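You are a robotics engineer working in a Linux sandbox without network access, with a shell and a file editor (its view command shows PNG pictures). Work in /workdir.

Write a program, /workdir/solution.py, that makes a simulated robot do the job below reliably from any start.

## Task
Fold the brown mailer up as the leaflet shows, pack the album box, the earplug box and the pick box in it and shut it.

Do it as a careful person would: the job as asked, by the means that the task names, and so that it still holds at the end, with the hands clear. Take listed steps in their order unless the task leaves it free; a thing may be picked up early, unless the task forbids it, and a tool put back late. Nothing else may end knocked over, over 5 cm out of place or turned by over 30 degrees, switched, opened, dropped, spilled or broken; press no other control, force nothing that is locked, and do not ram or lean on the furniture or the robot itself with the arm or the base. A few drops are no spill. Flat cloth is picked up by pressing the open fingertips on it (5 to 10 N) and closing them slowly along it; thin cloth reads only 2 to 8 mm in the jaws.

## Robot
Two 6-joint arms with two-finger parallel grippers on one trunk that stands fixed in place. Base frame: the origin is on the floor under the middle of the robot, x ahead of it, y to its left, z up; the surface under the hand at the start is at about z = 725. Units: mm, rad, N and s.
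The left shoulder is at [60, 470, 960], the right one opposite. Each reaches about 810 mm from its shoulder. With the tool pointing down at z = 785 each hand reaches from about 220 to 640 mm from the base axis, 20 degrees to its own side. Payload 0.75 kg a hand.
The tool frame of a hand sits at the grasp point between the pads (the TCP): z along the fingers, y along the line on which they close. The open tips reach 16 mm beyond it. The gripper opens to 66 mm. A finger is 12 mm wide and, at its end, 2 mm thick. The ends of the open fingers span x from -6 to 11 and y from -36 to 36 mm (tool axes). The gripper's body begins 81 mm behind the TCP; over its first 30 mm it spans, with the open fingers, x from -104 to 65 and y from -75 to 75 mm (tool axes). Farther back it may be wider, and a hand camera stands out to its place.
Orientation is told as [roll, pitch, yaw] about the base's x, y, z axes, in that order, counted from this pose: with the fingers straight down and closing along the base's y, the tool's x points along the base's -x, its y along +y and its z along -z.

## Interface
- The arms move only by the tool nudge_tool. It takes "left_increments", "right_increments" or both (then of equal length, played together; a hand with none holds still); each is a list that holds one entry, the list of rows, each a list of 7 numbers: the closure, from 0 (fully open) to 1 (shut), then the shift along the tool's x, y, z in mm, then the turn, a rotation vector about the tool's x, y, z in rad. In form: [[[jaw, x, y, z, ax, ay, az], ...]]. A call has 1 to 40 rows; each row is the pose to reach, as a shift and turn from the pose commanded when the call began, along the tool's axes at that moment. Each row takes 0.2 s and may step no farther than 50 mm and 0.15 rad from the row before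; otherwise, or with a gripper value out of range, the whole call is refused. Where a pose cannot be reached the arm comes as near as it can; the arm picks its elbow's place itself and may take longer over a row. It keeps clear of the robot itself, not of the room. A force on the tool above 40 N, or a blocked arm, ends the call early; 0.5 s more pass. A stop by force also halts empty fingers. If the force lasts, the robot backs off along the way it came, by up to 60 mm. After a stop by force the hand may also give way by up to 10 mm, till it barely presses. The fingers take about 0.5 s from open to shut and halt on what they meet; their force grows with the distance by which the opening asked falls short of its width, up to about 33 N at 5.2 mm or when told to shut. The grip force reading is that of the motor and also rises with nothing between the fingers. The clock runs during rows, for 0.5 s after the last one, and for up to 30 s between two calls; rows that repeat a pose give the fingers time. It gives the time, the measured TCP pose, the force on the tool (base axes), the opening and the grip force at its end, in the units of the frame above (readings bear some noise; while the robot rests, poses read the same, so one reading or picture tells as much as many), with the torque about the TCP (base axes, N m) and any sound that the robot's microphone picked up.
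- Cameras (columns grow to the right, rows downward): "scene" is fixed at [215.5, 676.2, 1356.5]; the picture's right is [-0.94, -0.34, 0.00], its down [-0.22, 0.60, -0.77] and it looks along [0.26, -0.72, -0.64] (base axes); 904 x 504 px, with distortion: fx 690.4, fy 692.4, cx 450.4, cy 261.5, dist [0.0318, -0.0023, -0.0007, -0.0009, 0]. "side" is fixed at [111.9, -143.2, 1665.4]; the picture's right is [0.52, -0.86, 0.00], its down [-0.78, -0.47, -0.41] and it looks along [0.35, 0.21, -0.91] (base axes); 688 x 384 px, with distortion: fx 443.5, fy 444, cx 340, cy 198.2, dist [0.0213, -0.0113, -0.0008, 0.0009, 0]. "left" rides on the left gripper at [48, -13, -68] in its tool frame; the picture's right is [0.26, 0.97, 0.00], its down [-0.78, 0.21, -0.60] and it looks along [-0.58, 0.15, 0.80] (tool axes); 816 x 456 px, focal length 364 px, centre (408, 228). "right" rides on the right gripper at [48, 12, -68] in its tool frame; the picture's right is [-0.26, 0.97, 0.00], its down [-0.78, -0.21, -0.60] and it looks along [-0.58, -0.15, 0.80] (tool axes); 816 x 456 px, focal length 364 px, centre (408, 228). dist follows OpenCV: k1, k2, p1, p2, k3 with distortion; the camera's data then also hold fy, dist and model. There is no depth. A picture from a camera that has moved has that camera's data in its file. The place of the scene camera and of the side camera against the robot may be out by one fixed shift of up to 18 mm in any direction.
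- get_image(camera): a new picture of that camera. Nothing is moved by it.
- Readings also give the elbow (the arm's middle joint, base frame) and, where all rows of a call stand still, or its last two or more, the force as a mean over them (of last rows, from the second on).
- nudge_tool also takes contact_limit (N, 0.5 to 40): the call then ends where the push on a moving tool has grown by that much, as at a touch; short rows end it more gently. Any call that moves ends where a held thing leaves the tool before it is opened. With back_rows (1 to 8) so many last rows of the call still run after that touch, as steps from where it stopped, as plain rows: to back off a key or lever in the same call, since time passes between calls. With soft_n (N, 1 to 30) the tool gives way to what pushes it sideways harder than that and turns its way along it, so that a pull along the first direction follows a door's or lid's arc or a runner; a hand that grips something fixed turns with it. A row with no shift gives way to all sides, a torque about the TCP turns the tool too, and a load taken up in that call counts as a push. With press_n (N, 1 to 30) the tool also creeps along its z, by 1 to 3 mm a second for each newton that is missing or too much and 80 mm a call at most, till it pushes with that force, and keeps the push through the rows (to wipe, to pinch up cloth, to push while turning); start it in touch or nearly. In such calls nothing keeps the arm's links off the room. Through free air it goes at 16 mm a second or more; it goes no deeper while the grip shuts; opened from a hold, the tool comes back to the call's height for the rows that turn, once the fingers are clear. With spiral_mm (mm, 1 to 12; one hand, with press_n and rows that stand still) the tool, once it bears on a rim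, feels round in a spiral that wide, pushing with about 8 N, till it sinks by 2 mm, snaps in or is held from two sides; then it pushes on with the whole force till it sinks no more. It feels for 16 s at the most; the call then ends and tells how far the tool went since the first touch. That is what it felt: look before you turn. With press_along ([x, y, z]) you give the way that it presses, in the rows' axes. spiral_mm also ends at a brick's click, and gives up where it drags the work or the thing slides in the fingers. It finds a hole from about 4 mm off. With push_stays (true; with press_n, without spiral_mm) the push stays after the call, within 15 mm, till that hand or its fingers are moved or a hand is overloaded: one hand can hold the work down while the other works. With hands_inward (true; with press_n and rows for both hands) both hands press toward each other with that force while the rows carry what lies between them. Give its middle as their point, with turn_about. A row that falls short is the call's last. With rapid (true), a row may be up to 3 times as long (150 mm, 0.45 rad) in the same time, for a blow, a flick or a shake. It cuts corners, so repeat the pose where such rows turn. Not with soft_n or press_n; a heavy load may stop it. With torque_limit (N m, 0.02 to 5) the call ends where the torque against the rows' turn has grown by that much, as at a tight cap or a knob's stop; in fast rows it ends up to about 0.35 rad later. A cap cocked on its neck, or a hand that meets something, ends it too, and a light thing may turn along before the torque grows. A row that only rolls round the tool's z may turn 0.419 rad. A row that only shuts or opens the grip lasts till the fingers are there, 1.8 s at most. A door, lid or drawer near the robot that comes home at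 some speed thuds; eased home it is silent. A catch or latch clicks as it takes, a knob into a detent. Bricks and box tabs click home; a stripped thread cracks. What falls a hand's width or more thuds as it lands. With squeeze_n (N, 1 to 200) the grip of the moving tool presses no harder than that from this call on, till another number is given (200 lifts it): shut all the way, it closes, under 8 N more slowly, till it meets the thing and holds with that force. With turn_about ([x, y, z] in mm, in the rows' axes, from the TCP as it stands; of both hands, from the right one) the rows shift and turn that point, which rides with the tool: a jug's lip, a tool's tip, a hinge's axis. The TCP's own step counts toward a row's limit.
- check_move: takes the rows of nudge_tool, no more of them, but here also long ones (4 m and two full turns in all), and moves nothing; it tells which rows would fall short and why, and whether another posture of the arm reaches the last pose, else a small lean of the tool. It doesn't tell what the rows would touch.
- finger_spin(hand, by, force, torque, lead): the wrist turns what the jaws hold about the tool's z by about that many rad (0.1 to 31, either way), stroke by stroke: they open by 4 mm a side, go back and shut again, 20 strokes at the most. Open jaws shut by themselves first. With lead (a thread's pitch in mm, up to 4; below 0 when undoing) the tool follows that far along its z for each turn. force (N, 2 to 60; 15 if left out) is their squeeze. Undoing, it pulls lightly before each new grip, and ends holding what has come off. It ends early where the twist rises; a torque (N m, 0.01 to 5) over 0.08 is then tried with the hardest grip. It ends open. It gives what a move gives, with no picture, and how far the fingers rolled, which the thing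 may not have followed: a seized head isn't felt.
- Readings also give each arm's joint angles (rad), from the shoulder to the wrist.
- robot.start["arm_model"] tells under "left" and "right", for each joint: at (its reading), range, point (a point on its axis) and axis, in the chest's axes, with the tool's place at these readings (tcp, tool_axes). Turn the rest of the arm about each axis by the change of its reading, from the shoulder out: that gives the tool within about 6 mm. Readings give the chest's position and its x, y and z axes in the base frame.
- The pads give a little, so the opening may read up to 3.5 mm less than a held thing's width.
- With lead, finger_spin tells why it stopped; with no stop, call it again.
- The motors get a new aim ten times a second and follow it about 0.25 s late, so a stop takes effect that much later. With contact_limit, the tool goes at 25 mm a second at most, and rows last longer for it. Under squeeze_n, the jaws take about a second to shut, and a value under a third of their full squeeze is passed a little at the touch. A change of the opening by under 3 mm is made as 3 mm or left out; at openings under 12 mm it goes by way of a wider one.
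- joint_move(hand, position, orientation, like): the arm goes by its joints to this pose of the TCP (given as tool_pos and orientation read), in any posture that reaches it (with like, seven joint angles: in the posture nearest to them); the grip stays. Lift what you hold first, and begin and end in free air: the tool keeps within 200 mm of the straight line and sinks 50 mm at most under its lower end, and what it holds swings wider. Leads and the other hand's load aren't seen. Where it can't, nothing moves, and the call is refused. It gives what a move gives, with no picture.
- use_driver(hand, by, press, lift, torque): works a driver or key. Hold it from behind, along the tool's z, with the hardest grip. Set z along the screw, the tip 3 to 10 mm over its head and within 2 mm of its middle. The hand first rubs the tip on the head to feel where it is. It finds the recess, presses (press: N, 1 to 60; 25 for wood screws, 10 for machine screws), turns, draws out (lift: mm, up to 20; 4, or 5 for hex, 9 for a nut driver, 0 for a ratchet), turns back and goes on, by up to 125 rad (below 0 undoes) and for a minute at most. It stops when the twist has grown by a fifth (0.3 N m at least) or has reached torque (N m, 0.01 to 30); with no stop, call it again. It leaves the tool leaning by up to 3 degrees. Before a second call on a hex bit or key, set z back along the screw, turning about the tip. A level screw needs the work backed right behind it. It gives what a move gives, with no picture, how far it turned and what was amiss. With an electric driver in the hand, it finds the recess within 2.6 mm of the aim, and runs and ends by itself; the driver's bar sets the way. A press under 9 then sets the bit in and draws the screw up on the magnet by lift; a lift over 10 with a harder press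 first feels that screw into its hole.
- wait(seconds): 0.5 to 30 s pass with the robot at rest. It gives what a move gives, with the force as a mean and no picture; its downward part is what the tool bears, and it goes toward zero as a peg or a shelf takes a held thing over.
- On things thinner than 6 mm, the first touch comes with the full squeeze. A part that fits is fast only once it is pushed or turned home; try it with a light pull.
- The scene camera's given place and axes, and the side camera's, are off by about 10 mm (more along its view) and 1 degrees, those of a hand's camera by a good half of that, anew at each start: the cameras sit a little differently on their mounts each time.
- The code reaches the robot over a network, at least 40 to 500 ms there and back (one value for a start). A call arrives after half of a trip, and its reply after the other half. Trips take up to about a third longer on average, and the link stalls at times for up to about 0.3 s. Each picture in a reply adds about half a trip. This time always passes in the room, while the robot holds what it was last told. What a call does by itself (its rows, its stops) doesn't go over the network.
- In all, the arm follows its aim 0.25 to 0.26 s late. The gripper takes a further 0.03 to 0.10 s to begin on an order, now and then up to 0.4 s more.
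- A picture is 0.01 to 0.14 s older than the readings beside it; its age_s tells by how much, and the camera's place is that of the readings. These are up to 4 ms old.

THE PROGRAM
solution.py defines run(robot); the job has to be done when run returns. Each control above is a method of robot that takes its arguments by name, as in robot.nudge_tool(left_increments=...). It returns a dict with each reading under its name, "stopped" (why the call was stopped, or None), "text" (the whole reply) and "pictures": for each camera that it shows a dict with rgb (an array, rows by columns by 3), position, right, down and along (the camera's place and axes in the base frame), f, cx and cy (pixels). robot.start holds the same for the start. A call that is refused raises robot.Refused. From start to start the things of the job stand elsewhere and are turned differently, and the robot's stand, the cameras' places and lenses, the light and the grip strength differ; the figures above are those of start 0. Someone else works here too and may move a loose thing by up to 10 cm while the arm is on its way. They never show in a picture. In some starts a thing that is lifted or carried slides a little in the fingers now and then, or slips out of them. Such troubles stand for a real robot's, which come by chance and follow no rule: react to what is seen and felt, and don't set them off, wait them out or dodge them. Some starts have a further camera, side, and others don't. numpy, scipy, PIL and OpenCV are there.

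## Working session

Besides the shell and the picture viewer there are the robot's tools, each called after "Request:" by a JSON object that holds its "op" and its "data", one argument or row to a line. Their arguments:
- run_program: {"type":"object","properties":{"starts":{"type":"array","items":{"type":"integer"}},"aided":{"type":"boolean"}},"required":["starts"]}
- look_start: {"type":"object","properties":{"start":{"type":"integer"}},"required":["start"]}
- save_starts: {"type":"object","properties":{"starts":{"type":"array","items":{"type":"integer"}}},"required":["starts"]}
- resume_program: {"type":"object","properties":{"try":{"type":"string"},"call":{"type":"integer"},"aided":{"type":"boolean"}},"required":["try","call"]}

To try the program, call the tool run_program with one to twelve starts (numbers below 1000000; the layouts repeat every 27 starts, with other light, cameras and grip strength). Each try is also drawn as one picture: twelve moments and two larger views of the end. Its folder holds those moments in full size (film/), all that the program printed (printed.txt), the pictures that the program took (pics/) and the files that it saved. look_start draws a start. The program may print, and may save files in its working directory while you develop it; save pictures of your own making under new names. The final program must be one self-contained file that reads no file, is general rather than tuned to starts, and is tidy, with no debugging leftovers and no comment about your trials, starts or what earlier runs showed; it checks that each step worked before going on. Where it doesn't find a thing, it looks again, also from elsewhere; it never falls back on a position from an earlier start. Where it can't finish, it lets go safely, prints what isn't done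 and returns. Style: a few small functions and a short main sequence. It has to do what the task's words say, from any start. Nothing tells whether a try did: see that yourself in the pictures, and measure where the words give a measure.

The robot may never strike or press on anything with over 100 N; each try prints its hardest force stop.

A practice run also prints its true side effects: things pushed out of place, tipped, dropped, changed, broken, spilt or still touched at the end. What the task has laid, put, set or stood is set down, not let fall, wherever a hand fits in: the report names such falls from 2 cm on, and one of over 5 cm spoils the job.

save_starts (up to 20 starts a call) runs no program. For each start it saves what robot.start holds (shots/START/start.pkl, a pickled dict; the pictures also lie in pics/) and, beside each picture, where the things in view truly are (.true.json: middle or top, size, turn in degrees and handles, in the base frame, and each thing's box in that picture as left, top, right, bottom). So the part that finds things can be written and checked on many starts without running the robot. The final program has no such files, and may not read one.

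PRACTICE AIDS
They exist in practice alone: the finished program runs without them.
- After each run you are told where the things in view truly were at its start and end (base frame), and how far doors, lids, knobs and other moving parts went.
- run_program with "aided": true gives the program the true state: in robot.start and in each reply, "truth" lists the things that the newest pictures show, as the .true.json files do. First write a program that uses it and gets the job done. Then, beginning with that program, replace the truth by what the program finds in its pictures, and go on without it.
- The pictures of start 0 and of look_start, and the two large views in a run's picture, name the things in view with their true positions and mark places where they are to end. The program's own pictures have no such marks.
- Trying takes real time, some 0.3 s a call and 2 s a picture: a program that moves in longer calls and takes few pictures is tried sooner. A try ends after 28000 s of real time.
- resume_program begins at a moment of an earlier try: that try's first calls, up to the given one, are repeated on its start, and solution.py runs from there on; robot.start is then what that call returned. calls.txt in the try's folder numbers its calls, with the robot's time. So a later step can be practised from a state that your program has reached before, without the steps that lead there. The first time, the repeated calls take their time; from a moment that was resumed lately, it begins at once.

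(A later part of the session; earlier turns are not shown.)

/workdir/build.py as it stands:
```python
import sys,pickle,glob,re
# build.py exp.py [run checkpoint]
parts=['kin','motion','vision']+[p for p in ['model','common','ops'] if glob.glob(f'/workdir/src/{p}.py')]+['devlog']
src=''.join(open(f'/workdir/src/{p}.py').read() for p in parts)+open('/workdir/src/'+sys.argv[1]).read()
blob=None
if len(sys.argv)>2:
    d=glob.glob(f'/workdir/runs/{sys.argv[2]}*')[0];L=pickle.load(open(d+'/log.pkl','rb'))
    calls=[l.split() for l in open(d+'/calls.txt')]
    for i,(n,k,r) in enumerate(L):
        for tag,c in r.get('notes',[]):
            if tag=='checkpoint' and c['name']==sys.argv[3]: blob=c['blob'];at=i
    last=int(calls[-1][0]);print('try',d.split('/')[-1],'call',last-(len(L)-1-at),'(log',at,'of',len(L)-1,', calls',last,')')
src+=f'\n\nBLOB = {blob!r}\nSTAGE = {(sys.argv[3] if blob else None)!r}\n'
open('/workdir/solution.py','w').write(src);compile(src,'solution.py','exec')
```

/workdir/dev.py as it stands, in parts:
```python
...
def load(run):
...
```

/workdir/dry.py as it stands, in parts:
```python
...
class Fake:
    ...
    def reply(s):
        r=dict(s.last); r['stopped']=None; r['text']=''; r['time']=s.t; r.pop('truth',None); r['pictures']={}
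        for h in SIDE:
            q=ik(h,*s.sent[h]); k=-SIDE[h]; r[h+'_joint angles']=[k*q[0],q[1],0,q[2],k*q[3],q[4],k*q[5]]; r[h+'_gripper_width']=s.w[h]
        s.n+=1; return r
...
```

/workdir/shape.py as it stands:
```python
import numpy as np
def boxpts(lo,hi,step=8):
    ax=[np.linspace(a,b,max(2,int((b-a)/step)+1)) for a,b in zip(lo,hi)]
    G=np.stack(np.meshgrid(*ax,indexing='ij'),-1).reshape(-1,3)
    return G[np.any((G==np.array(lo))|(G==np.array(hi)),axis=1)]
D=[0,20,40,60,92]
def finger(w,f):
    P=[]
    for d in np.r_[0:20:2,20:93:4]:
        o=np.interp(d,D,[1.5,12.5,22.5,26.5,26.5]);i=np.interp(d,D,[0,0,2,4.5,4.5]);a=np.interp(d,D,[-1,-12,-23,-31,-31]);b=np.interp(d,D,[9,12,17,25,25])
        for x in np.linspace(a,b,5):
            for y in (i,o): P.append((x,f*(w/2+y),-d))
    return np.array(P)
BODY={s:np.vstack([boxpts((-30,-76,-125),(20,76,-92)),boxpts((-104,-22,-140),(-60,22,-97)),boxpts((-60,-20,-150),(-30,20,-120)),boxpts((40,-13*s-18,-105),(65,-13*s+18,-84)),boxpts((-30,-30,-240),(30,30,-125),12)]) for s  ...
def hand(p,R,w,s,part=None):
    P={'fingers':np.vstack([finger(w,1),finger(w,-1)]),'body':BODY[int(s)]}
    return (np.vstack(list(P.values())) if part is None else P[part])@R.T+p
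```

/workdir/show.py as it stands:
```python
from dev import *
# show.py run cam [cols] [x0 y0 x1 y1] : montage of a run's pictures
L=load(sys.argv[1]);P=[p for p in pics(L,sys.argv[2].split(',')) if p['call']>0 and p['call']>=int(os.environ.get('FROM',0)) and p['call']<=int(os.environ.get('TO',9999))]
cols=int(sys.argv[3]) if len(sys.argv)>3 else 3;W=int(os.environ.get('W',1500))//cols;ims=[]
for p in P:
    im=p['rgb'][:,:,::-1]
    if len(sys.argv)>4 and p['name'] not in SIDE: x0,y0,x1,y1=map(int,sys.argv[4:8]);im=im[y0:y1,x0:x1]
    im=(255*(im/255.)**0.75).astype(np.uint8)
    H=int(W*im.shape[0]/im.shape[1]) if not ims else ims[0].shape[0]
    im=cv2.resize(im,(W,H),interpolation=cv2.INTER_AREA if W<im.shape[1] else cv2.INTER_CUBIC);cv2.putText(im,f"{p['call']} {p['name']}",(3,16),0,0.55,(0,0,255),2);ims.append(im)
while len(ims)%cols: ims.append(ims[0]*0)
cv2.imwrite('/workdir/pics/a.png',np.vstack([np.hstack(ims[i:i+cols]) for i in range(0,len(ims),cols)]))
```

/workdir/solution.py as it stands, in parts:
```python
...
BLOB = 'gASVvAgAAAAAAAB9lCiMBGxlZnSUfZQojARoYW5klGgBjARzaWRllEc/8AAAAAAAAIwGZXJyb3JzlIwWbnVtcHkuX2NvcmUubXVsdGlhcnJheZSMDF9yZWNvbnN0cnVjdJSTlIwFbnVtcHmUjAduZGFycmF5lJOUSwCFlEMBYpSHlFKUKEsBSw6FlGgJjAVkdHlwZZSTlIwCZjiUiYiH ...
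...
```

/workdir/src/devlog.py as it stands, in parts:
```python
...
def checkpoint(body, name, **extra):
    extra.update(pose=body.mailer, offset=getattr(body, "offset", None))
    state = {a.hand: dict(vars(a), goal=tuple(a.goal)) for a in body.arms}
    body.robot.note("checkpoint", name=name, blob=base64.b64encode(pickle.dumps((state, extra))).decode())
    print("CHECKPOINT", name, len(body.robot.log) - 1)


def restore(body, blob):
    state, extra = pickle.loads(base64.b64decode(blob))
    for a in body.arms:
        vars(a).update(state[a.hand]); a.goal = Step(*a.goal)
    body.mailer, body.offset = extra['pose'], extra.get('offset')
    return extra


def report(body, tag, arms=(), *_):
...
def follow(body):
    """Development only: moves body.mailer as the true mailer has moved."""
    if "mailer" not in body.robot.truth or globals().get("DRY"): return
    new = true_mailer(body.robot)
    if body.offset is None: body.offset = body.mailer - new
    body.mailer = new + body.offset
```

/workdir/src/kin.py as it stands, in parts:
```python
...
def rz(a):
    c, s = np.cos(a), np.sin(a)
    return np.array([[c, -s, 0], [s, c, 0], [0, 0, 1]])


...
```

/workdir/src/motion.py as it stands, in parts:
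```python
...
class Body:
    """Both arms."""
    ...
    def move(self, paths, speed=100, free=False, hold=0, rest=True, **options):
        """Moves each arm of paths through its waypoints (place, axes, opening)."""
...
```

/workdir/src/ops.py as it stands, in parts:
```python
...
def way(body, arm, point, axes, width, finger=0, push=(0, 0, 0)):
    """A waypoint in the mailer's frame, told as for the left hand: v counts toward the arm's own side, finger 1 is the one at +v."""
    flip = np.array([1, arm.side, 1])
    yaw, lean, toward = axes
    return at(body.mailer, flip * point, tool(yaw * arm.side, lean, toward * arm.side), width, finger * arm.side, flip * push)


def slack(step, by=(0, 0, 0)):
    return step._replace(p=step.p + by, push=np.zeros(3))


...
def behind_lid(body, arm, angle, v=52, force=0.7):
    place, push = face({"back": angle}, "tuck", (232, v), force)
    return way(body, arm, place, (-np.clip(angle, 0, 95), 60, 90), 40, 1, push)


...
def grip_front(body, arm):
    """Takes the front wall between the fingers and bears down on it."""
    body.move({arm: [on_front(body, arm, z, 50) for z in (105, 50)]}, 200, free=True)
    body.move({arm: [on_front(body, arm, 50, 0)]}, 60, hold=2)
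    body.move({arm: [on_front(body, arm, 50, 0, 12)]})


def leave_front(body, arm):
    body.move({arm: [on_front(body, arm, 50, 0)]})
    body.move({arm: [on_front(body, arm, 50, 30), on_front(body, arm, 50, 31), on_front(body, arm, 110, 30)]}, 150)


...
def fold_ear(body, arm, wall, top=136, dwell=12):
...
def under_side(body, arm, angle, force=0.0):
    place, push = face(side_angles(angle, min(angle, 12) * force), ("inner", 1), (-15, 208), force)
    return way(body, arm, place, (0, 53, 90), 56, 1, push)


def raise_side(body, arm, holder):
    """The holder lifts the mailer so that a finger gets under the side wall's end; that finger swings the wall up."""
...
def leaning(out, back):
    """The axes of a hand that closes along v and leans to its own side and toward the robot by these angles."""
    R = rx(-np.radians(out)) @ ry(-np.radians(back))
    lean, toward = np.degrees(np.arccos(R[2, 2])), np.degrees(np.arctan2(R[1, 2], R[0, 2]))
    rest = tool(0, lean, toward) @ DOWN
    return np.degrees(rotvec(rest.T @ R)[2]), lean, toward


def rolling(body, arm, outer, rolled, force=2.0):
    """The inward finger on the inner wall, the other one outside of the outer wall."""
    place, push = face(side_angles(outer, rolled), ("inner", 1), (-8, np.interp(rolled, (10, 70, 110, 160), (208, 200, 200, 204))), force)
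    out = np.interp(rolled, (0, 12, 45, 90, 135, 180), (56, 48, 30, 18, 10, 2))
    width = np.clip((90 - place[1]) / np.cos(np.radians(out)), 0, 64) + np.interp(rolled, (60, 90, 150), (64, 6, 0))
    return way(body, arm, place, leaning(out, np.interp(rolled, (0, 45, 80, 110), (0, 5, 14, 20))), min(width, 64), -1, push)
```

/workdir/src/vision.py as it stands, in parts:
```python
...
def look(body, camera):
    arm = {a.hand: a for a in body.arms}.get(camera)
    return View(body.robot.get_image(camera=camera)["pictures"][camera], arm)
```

```bash
cd /workdir; python3 - <<'EOF'
from dev import *
L=load('025')
print(L[2][2]['text']); print([k for k in L[2][2]])
EOF
python3 show.py 025 left,scene 2
```

```text
time: 533.4
left_tool_pos: [376.4, 87.2, 751.7]
left_orientation: [-0.005, -0.253, -0.04]
left_contact_force: [3.1, -3.4, -1.8]
left_ft_torque: [0.16, 0.0, 0.07]
left_gripper_width: 8.1
left_finger_force: 32.0
left_joint angles: [0.958, 0.717, 0.0, 1.592, -0.307, 0.696, 1.14]
left_elbow: [199.2, 271.9, 1147.0]
right_tool_pos: [318.8, -39.4, 792.6]
right_orientation: [0.011, -0.588, 1.481]
right_contact_force: [-1.3, -3.7, 15.9]
right_ft_torque: [0.01, 0.14, -0.01]
right_gripper_width: 2.1
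right_finger_force: 33.2
right_joint angles: [0.906, 0.553, 0.0, 1.866, 0.986, 0.38, -1.449]
right_elbow: [189.0, -306.0, 1183.8]
left joints allow a turn about the tool's z of: [4.189, -1.92]
chest position: [-0.2, -0.2, 960.0]
chest axes: [[1.0, 0.0, 0.0002], [0.0, 1.0, 0.0], [-0.0002, 0.0, 1.0]]
['stopped', 'text', 'time', 'left_tool_pos', 'left_orientation', 'left_contact_force', 'left_ft_torque', 'left_gripper_width', 'left_finger_force', 'left_joint angles', 'left_elbow', 'right_tool_pos', 'right_orientation', 'right_contact_force', 'right_ft_torque', 'right_gripper_width', 'right_finger_force', 'right_joint angles', 'right_elbow', "left joints allow a turn about the tool's z of", 'chest position', 'chest axes', 'truth', 'pictures', 'notes']
```

View /workdir/pics/a.png

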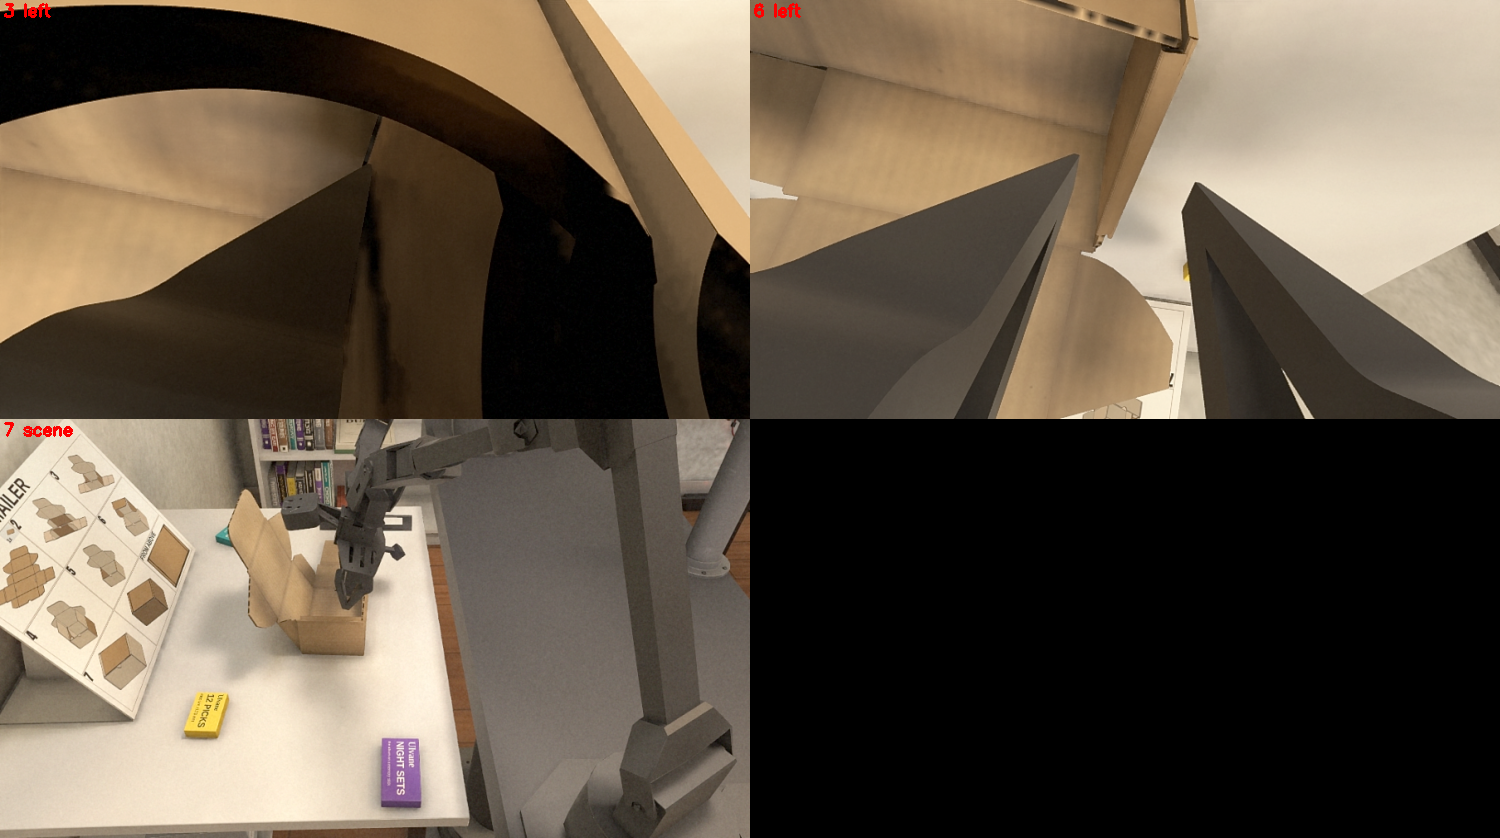

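```bash
cd /workdir; cat > src/exp11.py <<'EOF'


def say(body, tag):
    report(body, tag, [body.left]); print("   ", [t for t in body.reply["text"].split("\n") if not t.startswith(("left", "right", "chest", "time"))])


def main(robot):
    body = Body(robot); L, R = body.arms
    restore(body, BLOB); follow(body)
    def g(z, f=0): return way(body, L, (-15, 68, z), (0, 50, 90), 0, 0, (0, 0, -f))
    body.move({L: [g(100), g(80)]}, 150); say(body, "over")
    for f in (3, 8, 14):
        body.move({L: [g(72, f)]}, 30); say(body, f"press {f}")
    body.move({L: [g(72), g(100)]}, 100); say(body, "up")
    checkpoint(body, "clicked")
    body.move({L: [slack(L.goal, (40, 130, 60)), slack(behind_lid(body, L, 64, 52, 0), (0, 70, 0))]}, 200)
    body.move({L: [behind_lid(body, L, 64, 52, 0)]}, 100)
    for a in (80, 95, 100):
        body.move({L: [behind_lid(body, L, a, 52)]}, 60); say(body, f"lid {a}")
    body.move({L: [behind_lid(body, L, 88, 52, 0), slack(behind_lid(body, L, 86, 52, 0), (0, 60, 0))]}, 60); say(body, f"free")
    checkpoint(body, "raised")
EOF
python3 build.py exp11.py 025 clicked; python3 dry.py | tail -2
```

```text
try 025_start21 call 200 (log 7 of 7 , calls 200 )
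time 31 calls 11
!! hands 1:13
```

Request:
{"op": "resume_program", "data": {
  "try": "025_start21",
  "call": 200,
  "aided": true
}}

```text
start 21: the program ran to its end; ended at 569 s after 11 calls; force stops 0; side effects: mailer front is still touched; picture: runs/026_start21/film.png
truly, at the start (base frame, mm): brown mailer middle [347.0, 9.0, 726.0], turned -91.0 degrees; album box middle [275.0, 307.0, 733.0], turned 87.0 degrees; brown mailer inside top [351.0, 9.0, 728.0], turned -91.0 degrees; earplug box middle [574.0, -264.0, 733.0], turned 62.0 degrees; pick box middle [545.0, 206.0, 733.0], turned 86.0 degrees; brown mailer right outer wall middle [345.0, -110.0, 726.0], turned to -0.0 degrees (shut 90.0, open 0.0); brown mailer right wall top middle [344.0, -149.0, 726.0], turned to -0.0 degrees (shut 90.0, open 0.0); brown mailer right front ear middle [262.0, -90.0, 726.0], turned to -0.0 degrees (shut 90.0, open 0.0); brown mailer right back ear middle [428.0, -94.0, 726.0], turned to 0.0 degrees (shut 90.0, open 0.0); brown mailer right inner wall middle [343.0, -187.0, 726.0], turned to -0.0 degrees (shut 90.0, open 0.0); brown mailer front wall middle [263.0, 11.0, 726.0], turned to 0.0 degrees (shut 90.0, open 0.0); brown mailer back wall middle [432.0, 7.0, 726.0], turned to -0.0 degrees (shut 90.0, open 0.0); brown mailer right lid wing middle [511.0, -93.0, 726.0], turned to 0.0 degrees (shut 90.0, open 0.0); brown mailer left inner wall middle [352.0, 205.0, 726.0], turned to -0.0 degrees (shut 90.0, open 0.0); brown mailer lid middle [515.0, 5.0, 726.0], turned to -0.0 degrees (shut 90.0, open 0.0); brown mailer left wall top middle [351.0, 167.0, 726.0], turned to -0.0 degrees (shut 90.0, open 0.0)
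truly, at the end (base frame, mm): brown mailer middle [366.0, 1.0, 727.0], turned -93.0 degrees; album box middle [275.0, 307.0, 733.0], turned 87.0 degrees; brown mailer inside top [370.0, 1.0, 728.0], turned -93.0 degrees; earplug box middle [574.0, -264.0, 733.0], turned 62.0 degrees; pick box middle [545.0, 206.0, 733.0], turned 86.0 degrees; brown mailer front wall middle [317.0, 4.0, 762.0], turned to 90.3 degrees (shut 90.0, open 0.0); brown mailer right front ear middle [308.0, -97.0, 760.0], turned to -10.2 degrees (shut 90.0, open 0.0); brown mailer left lid wing middle [436.0, 96.0, 842.0], turned to -0.4 degrees (shut 90.0, open 0.0); brown mailer right outer wall middle [360.0, -118.0, 727.0], turned to 0.6 degrees (shut 90.0, open 0.0); brown mailer back wall middle [422.0, -2.0, 762.0], turned to 78.8 degrees (shut 90.0, open 0.0); brown mailer tuck flap middle [433.0, -2.0, 923.0], turned to 1.5 degrees (shut 90.0, open 0.0); brown mailer right back ear middle [416.0, -103.0, 760.0], turned to -1.0 degrees (shut 90.0, open 0.0); brown mailer left front ear middle [343.0, 83.0, 760.0], turned to 87.6 degrees (shut 90.0, open 0.0); brown mailer lid middle [431.0, -2.0, 844.0], turned to 8.7 degrees (shut 90.0, open 0.0); brown mailer left inner wall middle [371.0, 100.0, 796.0], turned to 59.2 degrees (shut 90.0, open 0.0); brown mailer right lid wing middle [425.0, -100.0, 842.0], turned to -0.1 degrees (shut 90.0, open 0.0)
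truly, parts that move: brown mailer right outer wall turns from 90 (shut) to 0 (open) degrees: -0 at the start, -0 to 0.6 on the way, 0.6 at the end; brown mailer right wall top turns from 90 (shut) to 0 (open) degrees: -0 at the start, -0 to 1 on the way, 1 at the end; brown mailer right front ear turns from 90 (shut) to 0 (open) degrees: -0 at the start, -10.3 to -0 on the way, -10.2 at the end; brown mailer right back ear turns from 90 (shut) to 0 (open) degrees: 0 at the start, -1.1 to 0 on the way, -1 at the end; brown mailer right inner wall turns from 90 (shut) to 0 (open) degrees: -0 at the start, -0 to -0 on the way, -0 at the end; brown mailer front wall turns from 90 (shut) to 0 (open) degrees: 0 at the start, 0 to 92 on the way, 90.3 at the end; brown mailer back wall turns from 90 (shut) to 0 (open) degrees: -0 at the start, -0 to 90.4 on the way, 78.8 at the end; brown mailer right lid wing turns from 90 (shut) to 0 (open) degrees: 0 at the start, -0.1 to 0.1 on the way, -0.1 at the end
1 over: l(-15,68,79) e(-0,1,-1) | M366,0,-3 back=62 front=91 Lbe=89 Lfe=90 Lin=109 Lout=90 Ltop=70 Rfe=-10
    []
2 press 3: l(-15,68,73) e(0,0,1) | M366,0,-3 back=62 front=91 Lbe=90 Lfe=90 Lin=109 Lout=90 Ltop=69 Rfe=-10
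    []
3 press 8: l(-14,68,71) e(1,-0,-1) | M366,0,-3 back=62 front=91 Lbe=89 Lfe=89 Lin=64 Lout=89 Ltop=90 Rfe=-10
    []
4 press 14: l(-15,68,69) e(0,-0,-3) | M366,0,-3 back=62 front=91 Lbe=89 Lfe=89 Lin=60 Lout=89 Ltop=98 Rfe=-10
    []
5 up: l(-16,68,101) e(-1,0,1) | M366,0,-3 back=62 front=91 Lbe=75 Lfe=88 Lin=59 Lout=51 Ltop=55 Rfe=-10
    []
CHECKPOINT clicked 5
8 lid 80: l(61,50,185) e(-1,-1,0) | M366,1,-3 back=76 front=91 Lfe=88 lid=8 Rfe=-10
    []
9 lid 95: l(14,52,184) e(-1,-0,2) | M366,1,-3 t1 back=88 front=92 Lfe=88 Lin=59 lid=10 Rfe=-10
    []
10 lid 100: l(3,54,184) e(5,2,4) | M366,1,-3 t2 back=90 front=92 Lfe=88 Lin=59 lid=11 Rfe=-10 tuck=2
    []
11 free: l(37,111,187) e(-3,-0,2) | M366,1,-3 back=79 front=90 Lfe=88 Lin=59 lid=9 Rfe=-10 tuck=2
    []
CHECKPOINT raised 11
```

```bash
cd /workdir; cat > src/exp11.py <<'EOF'


def say(body, tag):
    report(body, tag, [body.left]); print("   ", body.left.width, body.reply["left_finger_force"], [t for t in body.reply["text"].split("\n") if not t.startswith(("left", "right", "chest", "time"))])


def main(robot):
    body = Body(robot); L, R = body.arms
    restore(body, BLOB); follow(body)
    def g(z, w, v=None, f=0): return way(body, L, (0, 85 - w / 2 if v is None else v, z), leaning(0, 16), w, 0, (0, 0, -f))
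    body.move({L: [g(32, 28), g(12, 36)]}, 40)
    body.move({L: [g(12, 24), g(12, 9), g(12, 0, 80)]}, 20, hold=3); say(body, "squeezed")
    checkpoint(body, "squeezed")
    body.move({L: [g(12, 0, 80)]}, 20, hold=5, squeeze_n=3); say(body, "eased")
    body.move({L: [g(28, 0, 80)]}, 20); say(body, "slid up")
    body.move({L: [g(12, 0, 80, 6)]}, 20); say(body, "slid down 3")
    body.move({L: [g(28, 0, 80)]}, 20); say(body, "slid up")
    body.move({L: [g(28, 0, 80)]}, 20, hold=5, squeeze_n=8)
    body.move({L: [g(10, 0, 80, 15)]}, 20); say(body, "slid down 8")
    body.move({L: [g(12, 30, 80)]}, 60, squeeze_n=200); say(body, "open")
    checkpoint(body, "open")
EOF
python3 build.py exp11.py 023 rolled; python3 dry.py | tail -2
```

```text
try 023_start21 call 193 (log 31 of 31 , calls 193 )
time 23 calls 9
!! hands 1:26
```

Request:
{"op": "resume_program", "data": {
  "try": "023_start21",
  "call": 193,
  "aided": true
}}

```text
start 21: the program ran to its end; ended at 549 s after 9 calls; force stops 0; side effects: mailer front is still touched; picture: runs/027_start21/film.png
truly, at the start (base frame, mm): brown mailer middle [347.0, 9.0, 726.0], turned -91.0 degrees; album box middle [275.0, 307.0, 733.0], turned 87.0 degrees; brown mailer inside top [351.0, 9.0, 728.0], turned -91.0 degrees; earplug box middle [574.0, -264.0, 733.0], turned 62.0 degrees; pick box middle [545.0, 206.0, 733.0], turned 86.0 degrees; brown mailer right outer wall middle [345.0, -110.0, 726.0], turned to -0.0 degrees (shut 90.0, open 0.0); brown mailer right wall top middle [344.0, -149.0, 726.0], turned to -0.0 degrees (shut 90.0, open 0.0); brown mailer right front ear middle [262.0, -90.0, 726.0], turned to -0.0 degrees (shut 90.0, open 0.0); brown mailer right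 back ear middle [428.0, -94.0, 726.0], turned to 0.0 degrees (shut 90.0, open 0.0); brown mailer right inner wall middle [343.0, -187.0, 726.0], turned to -0.0 degrees (shut 90.0, open 0.0); brown mailer front wall middle [263.0, 11.0, 726.0], turned to 0.0 degrees (shut 90.0, open 0.0); brown mailer back wall middle [432.0, 7.0, 726.0], turned to -0.0 degrees (shut 90.0, open 0.0); brown mailer right lid wing middle [511.0, -93.0, 726.0], turned to 0.0 degrees (shut 90.0, open 0.0); brown mailer left inner wall middle [352.0, 205.0, 726.0], turned to -0.0 degrees (shut 90.0, open 0.0); brown mailer lid middle [515.0, 5.0, 726.0], turned to -0.0 degrees (shut 90.0, open 0.0); brown mailer left wall top middle [351.0, 167.0, 726.0], turned to -0.0 degrees (shut 90.0, open 0.0)
truly, at the end (base frame, mm): brown mailer middle [366.0, 2.0, 726.0], turned -93.0 degrees; album box middle [275.0, 307.0, 733.0], turned 87.0 degrees; brown mailer inside top [370.0, 2.0, 728.0], turned -93.0 degrees; earplug box middle [574.0, -264.0, 733.0], turned 62.0 degrees; pick box middle [545.0, 206.0, 733.0], turned 86.0 degrees; brown mailer left inner wall middle [371.0, 78.0, 763.0], turned to 93.7 degrees (shut 90.0, open 0.0); brown mailer left outer wall middle [371.0, 85.0, 762.0], turned to 89.6 degrees (shut 90.0, open 0.0); brown mailer left front ear middle [344.0, 83.0, 761.0], turned to 89.4 degrees (shut 90.0, open 0.0); brown mailer left wall top middle [371.0, 82.0, 798.0], turned to 85.7 degrees (shut 90.0, open 0.0); brown mailer left back ear middle [417.0, 79.0, 767.0], turned to 89.2 degrees (shut 90.0, open 0.0); brown mailer front wall middle [317.0, 5.0, 762.0], turned to 89.6 degrees (shut 90.0, open 0.0); brown mailer right front ear middle [308.0, -96.0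, 760.0], turned to -10.2 degrees (shut 90.0, open 0.0); brown mailer back wall middle [432.0, -2.0, 758.0], turned to 61.9 degrees (shut 90.0, open 0.0); brown mailer right outer wall middle [360.0, -117.0, 727.0], turned to 0.6 degrees (shut 90.0, open 0.0); brown mailer left lid wing middle [471.0, 94.0, 832.0], turned to -0.4 degrees (shut 90.0, open 0.0); brown mailer right back ear middle [426.0, -103.0, 756.0], turned to -1.1 degrees (shut 90.0, open 0.0)
truly, parts that move: brown mailer right outer wall turns from 90 (shut) to 0 (open) degrees: -0 at the start, -0 to 0.7 on the way, 0.6 at the end; brown mailer right wall top turns from 90 (shut) to 0 (open) degrees: -0 at the start, -0 to -0 on the way, -0 at the end; brown mailer right front ear turns from 90 (shut) to 0 (open) degrees: -0 at the start, -10.3 to -0 on the way, -10.2 at the end; brown mailer right back ear turns from 90 (shut) to 0 (open) degrees: 0 at the start, -1.1 to 0 on the way, -1.1 at the end; brown mailer right inner wall turns from 90 (shut) to 0 (open) degrees: -0 at the start, -0 to -0 on the way, -0 at the end; brown mailer front wall turns from 90 (shut) to 0 (open) degrees: 0 at the start, 0 to 91.1 on the way, 89.6 at the end; brown mailer back wall turns from 90 (shut) to 0 (open) degrees: -0 at the start, -0 to 61.9 on the way, 61.9 at the end; brown mailer right lid wing turns from 90 (shut) to 0 (open) degrees: 0 at the start, 0 to 0 on the way, 0 at the end
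2 squeezed: l(5,82,15) e(5,2,3) | M366,0,-4 back=62 front=91 Lbe=90 Lfe=90 Lin=110 Lout=90 Ltop=71 Rfe=-10
    8.1 32.9 []
CHECKPOINT squeezed 2
3 eased: l(4,82,15) e(4,2,3) | M366,0,-3 back=62 front=91 Lbe=89 Lfe=90 Lin=108 Lout=90 Ltop=72 Rfe=-10
    9.1 4.4 []
4 slid up: l(0,84,22) e(0,4,-6) | M365,1,-3 t2 back=62 front=91 Lbe=90 Lfe=90 Lin=107 Lout=90 Ltop=73 Rfe=-10
    9.1 4.3 []
5 slid down 3: l(2,83,10) e(2,3,-2) | M366,1,-3 back=62 front=90 Lbe=89 Lfe=89 Lin=98 Lout=90 Ltop=82 Rfe=-10
    9.1 4.2 ['heard: click']
6 slid up: l(-2,85,23) e(-2,5,-5) | M365,3,-3 t2 back=62 front=91 Lbe=89 Lfe=90 Lin=98 Lout=90 Ltop=82 Rfe=-10
    9.4 2.5 []
8 slid down 8: l(-0,85,3) e(-0,5,-7) | M367,2,-3 back=62 front=90 Lbe=90 Lfe=90 Lin=94 Lout=90 Ltop=86 Rfe=-10
    9.1 6.1 []
9 open: l(-1,80,12) e(-1,-0,0) | M366,2,-3 back=62 front=90 Lbe=89 Lfe=89 Lin=94 Lout=90 Ltop=86 Rfe=-10
    30.2 0.1 []
CHECKPOINT open 9
```

```bash
cd /workdir; cat >> src/ops.py <<'EOF'


def astride(body, arm, z, width, v=80, push=0):
    return way(body, arm, (0, v, z), leaning(0, 16), width, 0, (0, 0, -push))


def roll_side(body, arm):
    body.move({arm: [under_side(body, arm, a) for a in (70, 45)] + [slack(under_side(body, arm, 45), (0, 45 * arm.side, 0))]}, 200)
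    start = rolling(body, arm, 38, 0, 0)
    body.move({arm: [slack(start, (0, 45 * arm.side, -5)), start]}, 200)
    body.move({arm: [rolling(body, arm, *x) for x in [(50, 3), (70, 10), (90, 12), (90, 30), (90, 45), (90, 60), (90, 75), (90, 90)]]}, 90, rest=False)
    report(body, "rolled 90", [arm])
    body.move({arm: [rolling(body, arm, 90, a) for a in (105, 120, 135, 150)] + [astride(body, arm, 12, 38, 66)]}, 60, rest=False)
    report(body, "rolled 150", [arm])
    body.move({arm: [astride(body, arm, 12, 24, 73), astride(body, arm, 12, 9), astride(body, arm, 12, 0)]}, 25, hold=3)
    say(body, "squeezed", arm)
    body.move({arm: [astride(body, arm, 12, 0)]}, hold=3, squeeze_n=4)
    body.move({arm: [astride(body, arm, 5, 0, push=10)]}, 20); say(body, "seated", arm)
    body.move({arm: [astride(body, arm, 5, 0, push=14)]}, 20, hold=2, squeeze_n=200); say(body, "again", arm)
    body.move({arm: [astride(body, arm, 8, 30)]}, 100)
    body.move({arm: [slack(arm.goal, rz(body.mailer[3]) @ (-20, 0, 74)), slack(arm.goal, rz(body.mailer[3]) @ (-26, 50 * arm.side, 100))]}, 200); say(body, "off", arm)


def push_lid(body, arm, start, top):
    first = behind_lid(body, arm, start, 52, 0)
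    body.move({arm: [slack(first, (-40, 130 * arm.side, -20)), slack(first, (0, 60 * arm.side, 0)), first]}, 200)
    body.move({arm: [behind_lid(body, arm, a) for a in np.linspace(start, top, 5)]}, 100); report(body, "lid pushed", [arm])
    last = behind_lid(body, arm, 84, 52, 0)
    body.move({arm: [last, slack(last, (0, 70 * arm.side, 0))]}, 150); report(body, "lid free")
EOF
cat >> src/devlog.py <<'EOF'


def say(body, tag, arm):
    report(body, f"{tag} w{arm.width} " + "".join(t for t in body.reply["text"].split("\n") if t.startswith("heard")), [arm])
EOF
cat > src/exp12.py <<'EOF'


def main(robot):
    body = Body(robot); L, R = body.arms
    restore(body, BLOB); follow(body)
    body.move({L: [slack(L.goal, (-20, 0, 74)), slack(L.goal, (-26, 50, 100))]}, 200); report(body, "off")
    push_lid(body, L, 60, 98)
    leave_front(body, R); report(body, "left front")
    body.move({R: [slack(R.goal, (0, -140, 20))], L: [slack(L.goal, (-80, 0, -40))]}, 200); follow(body); report(body, "away")
    grip_front(body, L); follow(body)
    checkpoint(body, "swapped")
    fold_ear(body, R, "back")
    fold_ear(body, R, "front")
    body.move({R: [slack(R.goal, (0, -70, 30))]}, 200); follow(body)
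    checkpoint(body, "ears")
    raise_side(body, R, L)
    roll_side(body, R)
    checkpoint(body, "sides")
    push_lid(body, R, 66, 98)
    leave_front(body, L); report(body, "left front")
    body.move({L: [slack(L.goal, (0, 140, 20))], R: [slack(R.goal, (-80, 0, -40))]}, 200); follow(body); report(body, "away")
    look(body, "scene")
    checkpoint(body, "box")
EOF
python3 build.py exp12.py 027 open; python3 dry.py
```

```text
try 027_start21 call 202 (log 9 of 9 , calls 202 )

time 121 calls 40
!! hands 1:10 28:25 34:12
```

```bash
cd /workdir && ls && wc -l src/*.py && cat src/exp12.py
```

```text
S.pkl
S1.pkl
an1.py
an2.py
build.py
d1.py
d2.py
design.py
dev.py
dry.py
fit0.py
fit1.py
fit2.py
mont.py
pics
rect.py
rect2.py
runs
shape.py
shots
show.py
solution.py
src
start0
summ.py
   32 src/common.py
  104 src/devlog.py
   46 src/exp1.py
   22 src/exp10.py
   21 src/exp11.py
   23 src/exp12.py
   15 src/exp2.py
   34 src/exp3.py
   42 src/exp4.py
   33 src/exp5.py
   26 src/exp6.py
   16 src/exp7.py
   22 src/exp8.py
   19 src/exp9.py
   97 src/kin.py
   33 src/model.py
  147 src/motion.py
  193 src/ops.py
  141 src/vision.py
 1066 total


def main(robot):
    body = Body(robot); L, R = body.arms
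    restore(body, BLOB); follow(body)
    body.move({L: [slack(L.goal, (-20, 0, 74)), slack(L.goal, (-26, 50, 100))]}, 200); report(body, "off")
    push_lid(body, L, 60, 98)
    leave_front(body, R); report(body, "left front")
    body.move({R: [slack(R.goal, (0, -140, 20))], L: [slack(L.goal, (-80, 0, -40))]}, 200); follow(body); report(body, "away")
    grip_front(body, L); follow(body)
    checkpoint(body, "swapped")
    fold_ear(body, R, "back")
    fold_ear(body, R, "front")
    body.move({R: [slack(R.goal, (0, -70, 30))]}, 200); follow(body)
    checkpoint(body, "ears")
    raise_side(body, R, L)
    roll_side(body, R)
    checkpoint(body, "sides")
    push_lid(body, R, 66, 98)
    leave_front(body, L); report(body, "left front")
    body.move({L: [slack(L.goal, (0, 140, 20))], R: [slack(R.goal, (-80, 0, -40))]}, 200); follow(body); report(body, "away")
    look(body, "scene")
    checkpoint(body, "box")
```

Request:
{"op": "resume_program", "data": {
  "try": "027_start21",
  "call": 202,
  "aided": true
}}

```text
start 21: the program ran to its end; ended at 669 s after 41 calls; force stops 0; side effects: none; picture: runs/028_start21/film.png
truly, at the start (base frame, mm): brown mailer middle [347.0, 9.0, 726.0], turned -91.0 degrees; album box middle [275.0, 307.0, 733.0], turned 87.0 degrees; brown mailer inside top [351.0, 9.0, 728.0], turned -91.0 degrees; earplug box middle [574.0, -264.0, 733.0], turned 62.0 degrees; pick box middle [545.0, 206.0, 733.0], turned 86.0 degrees; brown mailer right outer wall middle [345.0, -110.0, 726.0], turned to -0.0 degrees (shut 90.0, open 0.0); brown mailer right wall top middle [344.0, -149.0, 726.0], turned to -0.0 degrees (shut 90.0, open 0.0); brown mailer right front ear middle [262.0, -90.0, 726.0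], turned to -0.0 degrees (shut 90.0, open 0.0); brown mailer right back ear middle [428.0, -94.0, 726.0], turned to 0.0 degrees (shut 90.0, open 0.0); brown mailer right inner wall middle [343.0, -187.0, 726.0], turned to -0.0 degrees (shut 90.0, open 0.0); brown mailer front wall middle [263.0, 11.0, 726.0], turned to 0.0 degrees (shut 90.0, open 0.0); brown mailer back wall middle [432.0, 7.0, 726.0], turned to -0.0 degrees (shut 90.0, open 0.0); brown mailer right lid wing middle [511.0, -93.0, 726.0], turned to 0.0 degrees (shut 90.0, open 0.0); brown mailer left inner wall middle [352.0, 205.0, 726.0], turned to -0.0 degrees (shut 90.0, open 0.0); brown mailer lid middle [515.0, 5.0, 726.0], turned to -0.0 degrees (shut 90.0, open 0.0); brown mailer left wall top middle [351.0, 167.0, 726.0], turned to -0.0 degrees (shut 90.0, open 0.0)
truly, at the end (base frame, mm): brown mailer middle [357.0, -1.0, 726.0], turned -94.0 degrees; album box middle [275.0, 307.0, 733.0], turned 87.0 degrees; brown mailer inside top [361.0, -1.0, 728.0], turned -94.0 degrees; earplug box middle [574.0, -264.0, 733.0], turned 62.0 degrees; pick box middle [545.0, 206.0, 733.0], turned 86.0 degrees; brown mailer right wall top middle [352.0, -81.0, 798.0], turned to 79.7 degrees (shut 90.0, open 0.0); brown mailer right lid wing middle [417.0, -103.0, 841.0], turned to 0.1 degrees (shut 90.0, open 0.0); brown mailer right outer wall middle [352.0, -84.0, 762.0], turned to 89.7 degrees (shut 90.0, open 0.0); brown mailer right inner wall middle [352.0, -77.0, 764.0], turned to 99.7 degrees (shut 90.0, open 0.0); brown mailer right back ear middle [390.0, -83.0, 765.0], turned to 89.4 degrees (shut 90.0, open 0.0); brown mailer tuck flap middle [419.0, -5.0, 921.0], turned to 1.4 degrees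 (shut 90.0, open 0.0); brown mailer left wall top middle [362.0, 79.0, 798.0], turned to 85.7 degrees (shut 90.0, open 0.0); brown mailer lid middle [424.0, -5.0, 842.0], turned to 19.2 degrees (shut 90.0, open 0.0); brown mailer left lid wing middle [430.0, 93.0, 841.0], turned to -1.3 degrees (shut 90.0, open 0.0); brown mailer left front ear middle [335.0, 81.0, 760.0], turned to 89.4 degrees (shut 90.0, open 0.0); brown mailer left outer wall middle [362.0, 83.0, 762.0], turned to 89.6 degrees (shut 90.0, open 0.0)
truly, parts that move: brown mailer right outer wall turns from 90 (shut) to 0 (open) degrees: -0 at the start, -0 to 90 on the way, 89.7 at the end; brown mailer right wall top turns from 90 (shut) to 0 (open) degrees: -0 at the start, -0 to 90.3 on the way, 79.7 at the end; brown mailer right front ear turns from 90 (shut) to 0 (open) degrees: -0 at the start, -10.3 to 149.8 on the way, 89.4 at the end; brown mailer right back ear turns from 90 (shut) to 0 (open) degrees: 0 at the start, -1.1 to 142.5 on the way, 89.4 at the end; brown mailer right inner wall turns from 90 (shut) to 0 (open) degrees: -0 at the start, -0 to 109 on the way, 99.7 at the end; brown mailer front wall turns from 90 (shut) to 0 (open) degrees: 0 at the start, 0 to 91.1 on the way, 90.7 at the end; brown mailer back wall turns from 90 (shut) to 0 (open) degrees: -0 at the start, -0 to 74 on the way, 73.7 at the end; brown mailer right lid wing turns from 90 (shut) to 0 (open) degrees: 0 at the start, 0 to 0.1 on the way, 0.1 at the end
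 away: | M363,0,-3 Lbe=89 Lfe=89 Lin=94 Lout=90 Ltop=86 lid=14 Rfe=-10
CHECKPOINT swapped 10
12 back ear 62: r(22,-95,36) e(-4,3,2) | M362,0,-3 front=90 Lbe=89 Lfe=89 Lin=94 Lout=90 Ltop=86 Rbe=72 Rfe=-10
13 back ear 136: r(35,-56,40) e(-0,1,1) | M362,1,-3 back=73 front=90 Lbe=89 Lfe=89 Lin=94 Lout=90 Ltop=86 Rbe=142 Rfe=-10
14 free: | M362,1,-3 front=90 Lbe=89 Lfe=89 Lin=94 Lout=90 Ltop=86 Rbe=80
16 front ear 62: r(-25,-96,34) e(-1,1,1) | M363,1,-3 front=90 Lbe=89 Lfe=89 Lin=94 Lout=90 Ltop=86 Rbe=80 Rfe=63
17 front ear 136: r(-28,-54,34) e(-3,3,1) | M362,1,-3 back=73 front=90 Lbe=89 Lfe=89 Lin=94 Lout=90 Ltop=86 Rbe=80 Rfe=150
18 free: | M362,1,-3 front=90 Lbe=89 Lfe=89 Lin=94 Lout=90 Ltop=86 Rbe=80 Rfe=84
CHECKPOINT ears 19
20 lifted: l(-51,33,67) e(-1,-2,1) | M360,-7,-3 t6 back=73 front=90 Lbe=89 Lfe=89 Lin=94 Lout=90 Ltop=86 Rfe=84
22 under: l(-48,36,49) e(1,1,-1) r(-17,-189,45) e(-2,0,0) | M362,1,-3 back=73 front=91 Lbe=89 Lfe=89 Lin=94 Lout=90 Ltop=86 Rfe=84 Rin=4 Rout=9 Rtop=5
23 side 49: r(-17,-139,124) e(-2,1,0) | M362,0,-3 back=73 front=91 Lbe=89 Lfe=89 Lin=94 Lout=90 Ltop=86 Rin=6 Rout=50 Rtop=7
24 side 88: r(-17,-61,147) e(-2,0,-1) | M363,0,-3 back=73 front=91 Lbe=89 Lfe=89 Lin=94 Lout=90 Ltop=86 lid=14 Rin=6 Rtop=7
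27 rolled 90: r(-8,-66,66) e(0,1,-1) | M363,0,-3 front=91 Lfe=89 Lin=94 Lout=90 Ltop=86 Rbe=90 Rfe=90 Rin=12 Rout=90 Rtop=80
28 rolled 150: r(-0,-67,12) e(-0,-1,-0) | M363,0,-3 back=73 front=91 Lfe=89 Lin=94 Lout=90 Ltop=86 Rbe=89 Rfe=89 Rin=67 Rout=89 Rtop=90
29 squeezed w8.5 : r(1,-80,11) e(1,-0,-1) | M364,0,-2 front=91 Lbe=89 Lfe=89 Lin=94 Lout=90 Ltop=86 Rbe=90 Rfe=90 Rin=109 Rout=90 Rtop=71
31 seated w8.5 : r(2,-80,10) e(2,-0,5) | M364,0,-2 front=90 Lbe=89 Lfe=89 Lin=94 Lout=90 Ltop=86 Rbe=90 Rfe=90 Rin=103 Rout=90 Rtop=77
32 again w8.5 heard: click: r(2,-80,7) e(2,-0,2) | M364,0,-2 front=90 Lbe=89 Lfe=89 Lin=94 Lout=90 Ltop=86 Rbe=90 Rfe=90 Rin=100 Rout=90 Rtop=80
34 off w28.9 : r(-25,-130,107) e(1,-0,-1) | M364,0,-3 front=90 Lbe=89 Lfe=89 Lin=94 Lout=90 Ltop=86 Rfe=89 Rin=100 Rout=90 Rtop=80
CHECKPOINT sides 34
36 lid pushed: r(17,-59,184) e(12,-6,2) | M358,-7,-7 t3 back=74 front=91 Lbe=89 Lfe=89 Lin=94 Lwing=-3 Lout=90 Ltop=86 lid=43 tuck=10
37 lid free: | M358,-6,-7 t1 back=74 front=91 Lbe=89 Lfe=89 Lin=94 Lout=90 Ltop=86 Rfe=89 Rin=100
39 left front: | M357,-1,-4 front=91 Lbe=89 Lfe=89 Lin=94 Lout=90 Ltop=86 lid=19 Rtop=80
40 away: | M357,-1,-4 Lfe=89 Ltop=86 lid=19 Rbe=89 Rfe=89 Rin=100 Rout=90 Rtop=80
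CHECKPOINT box 41
```

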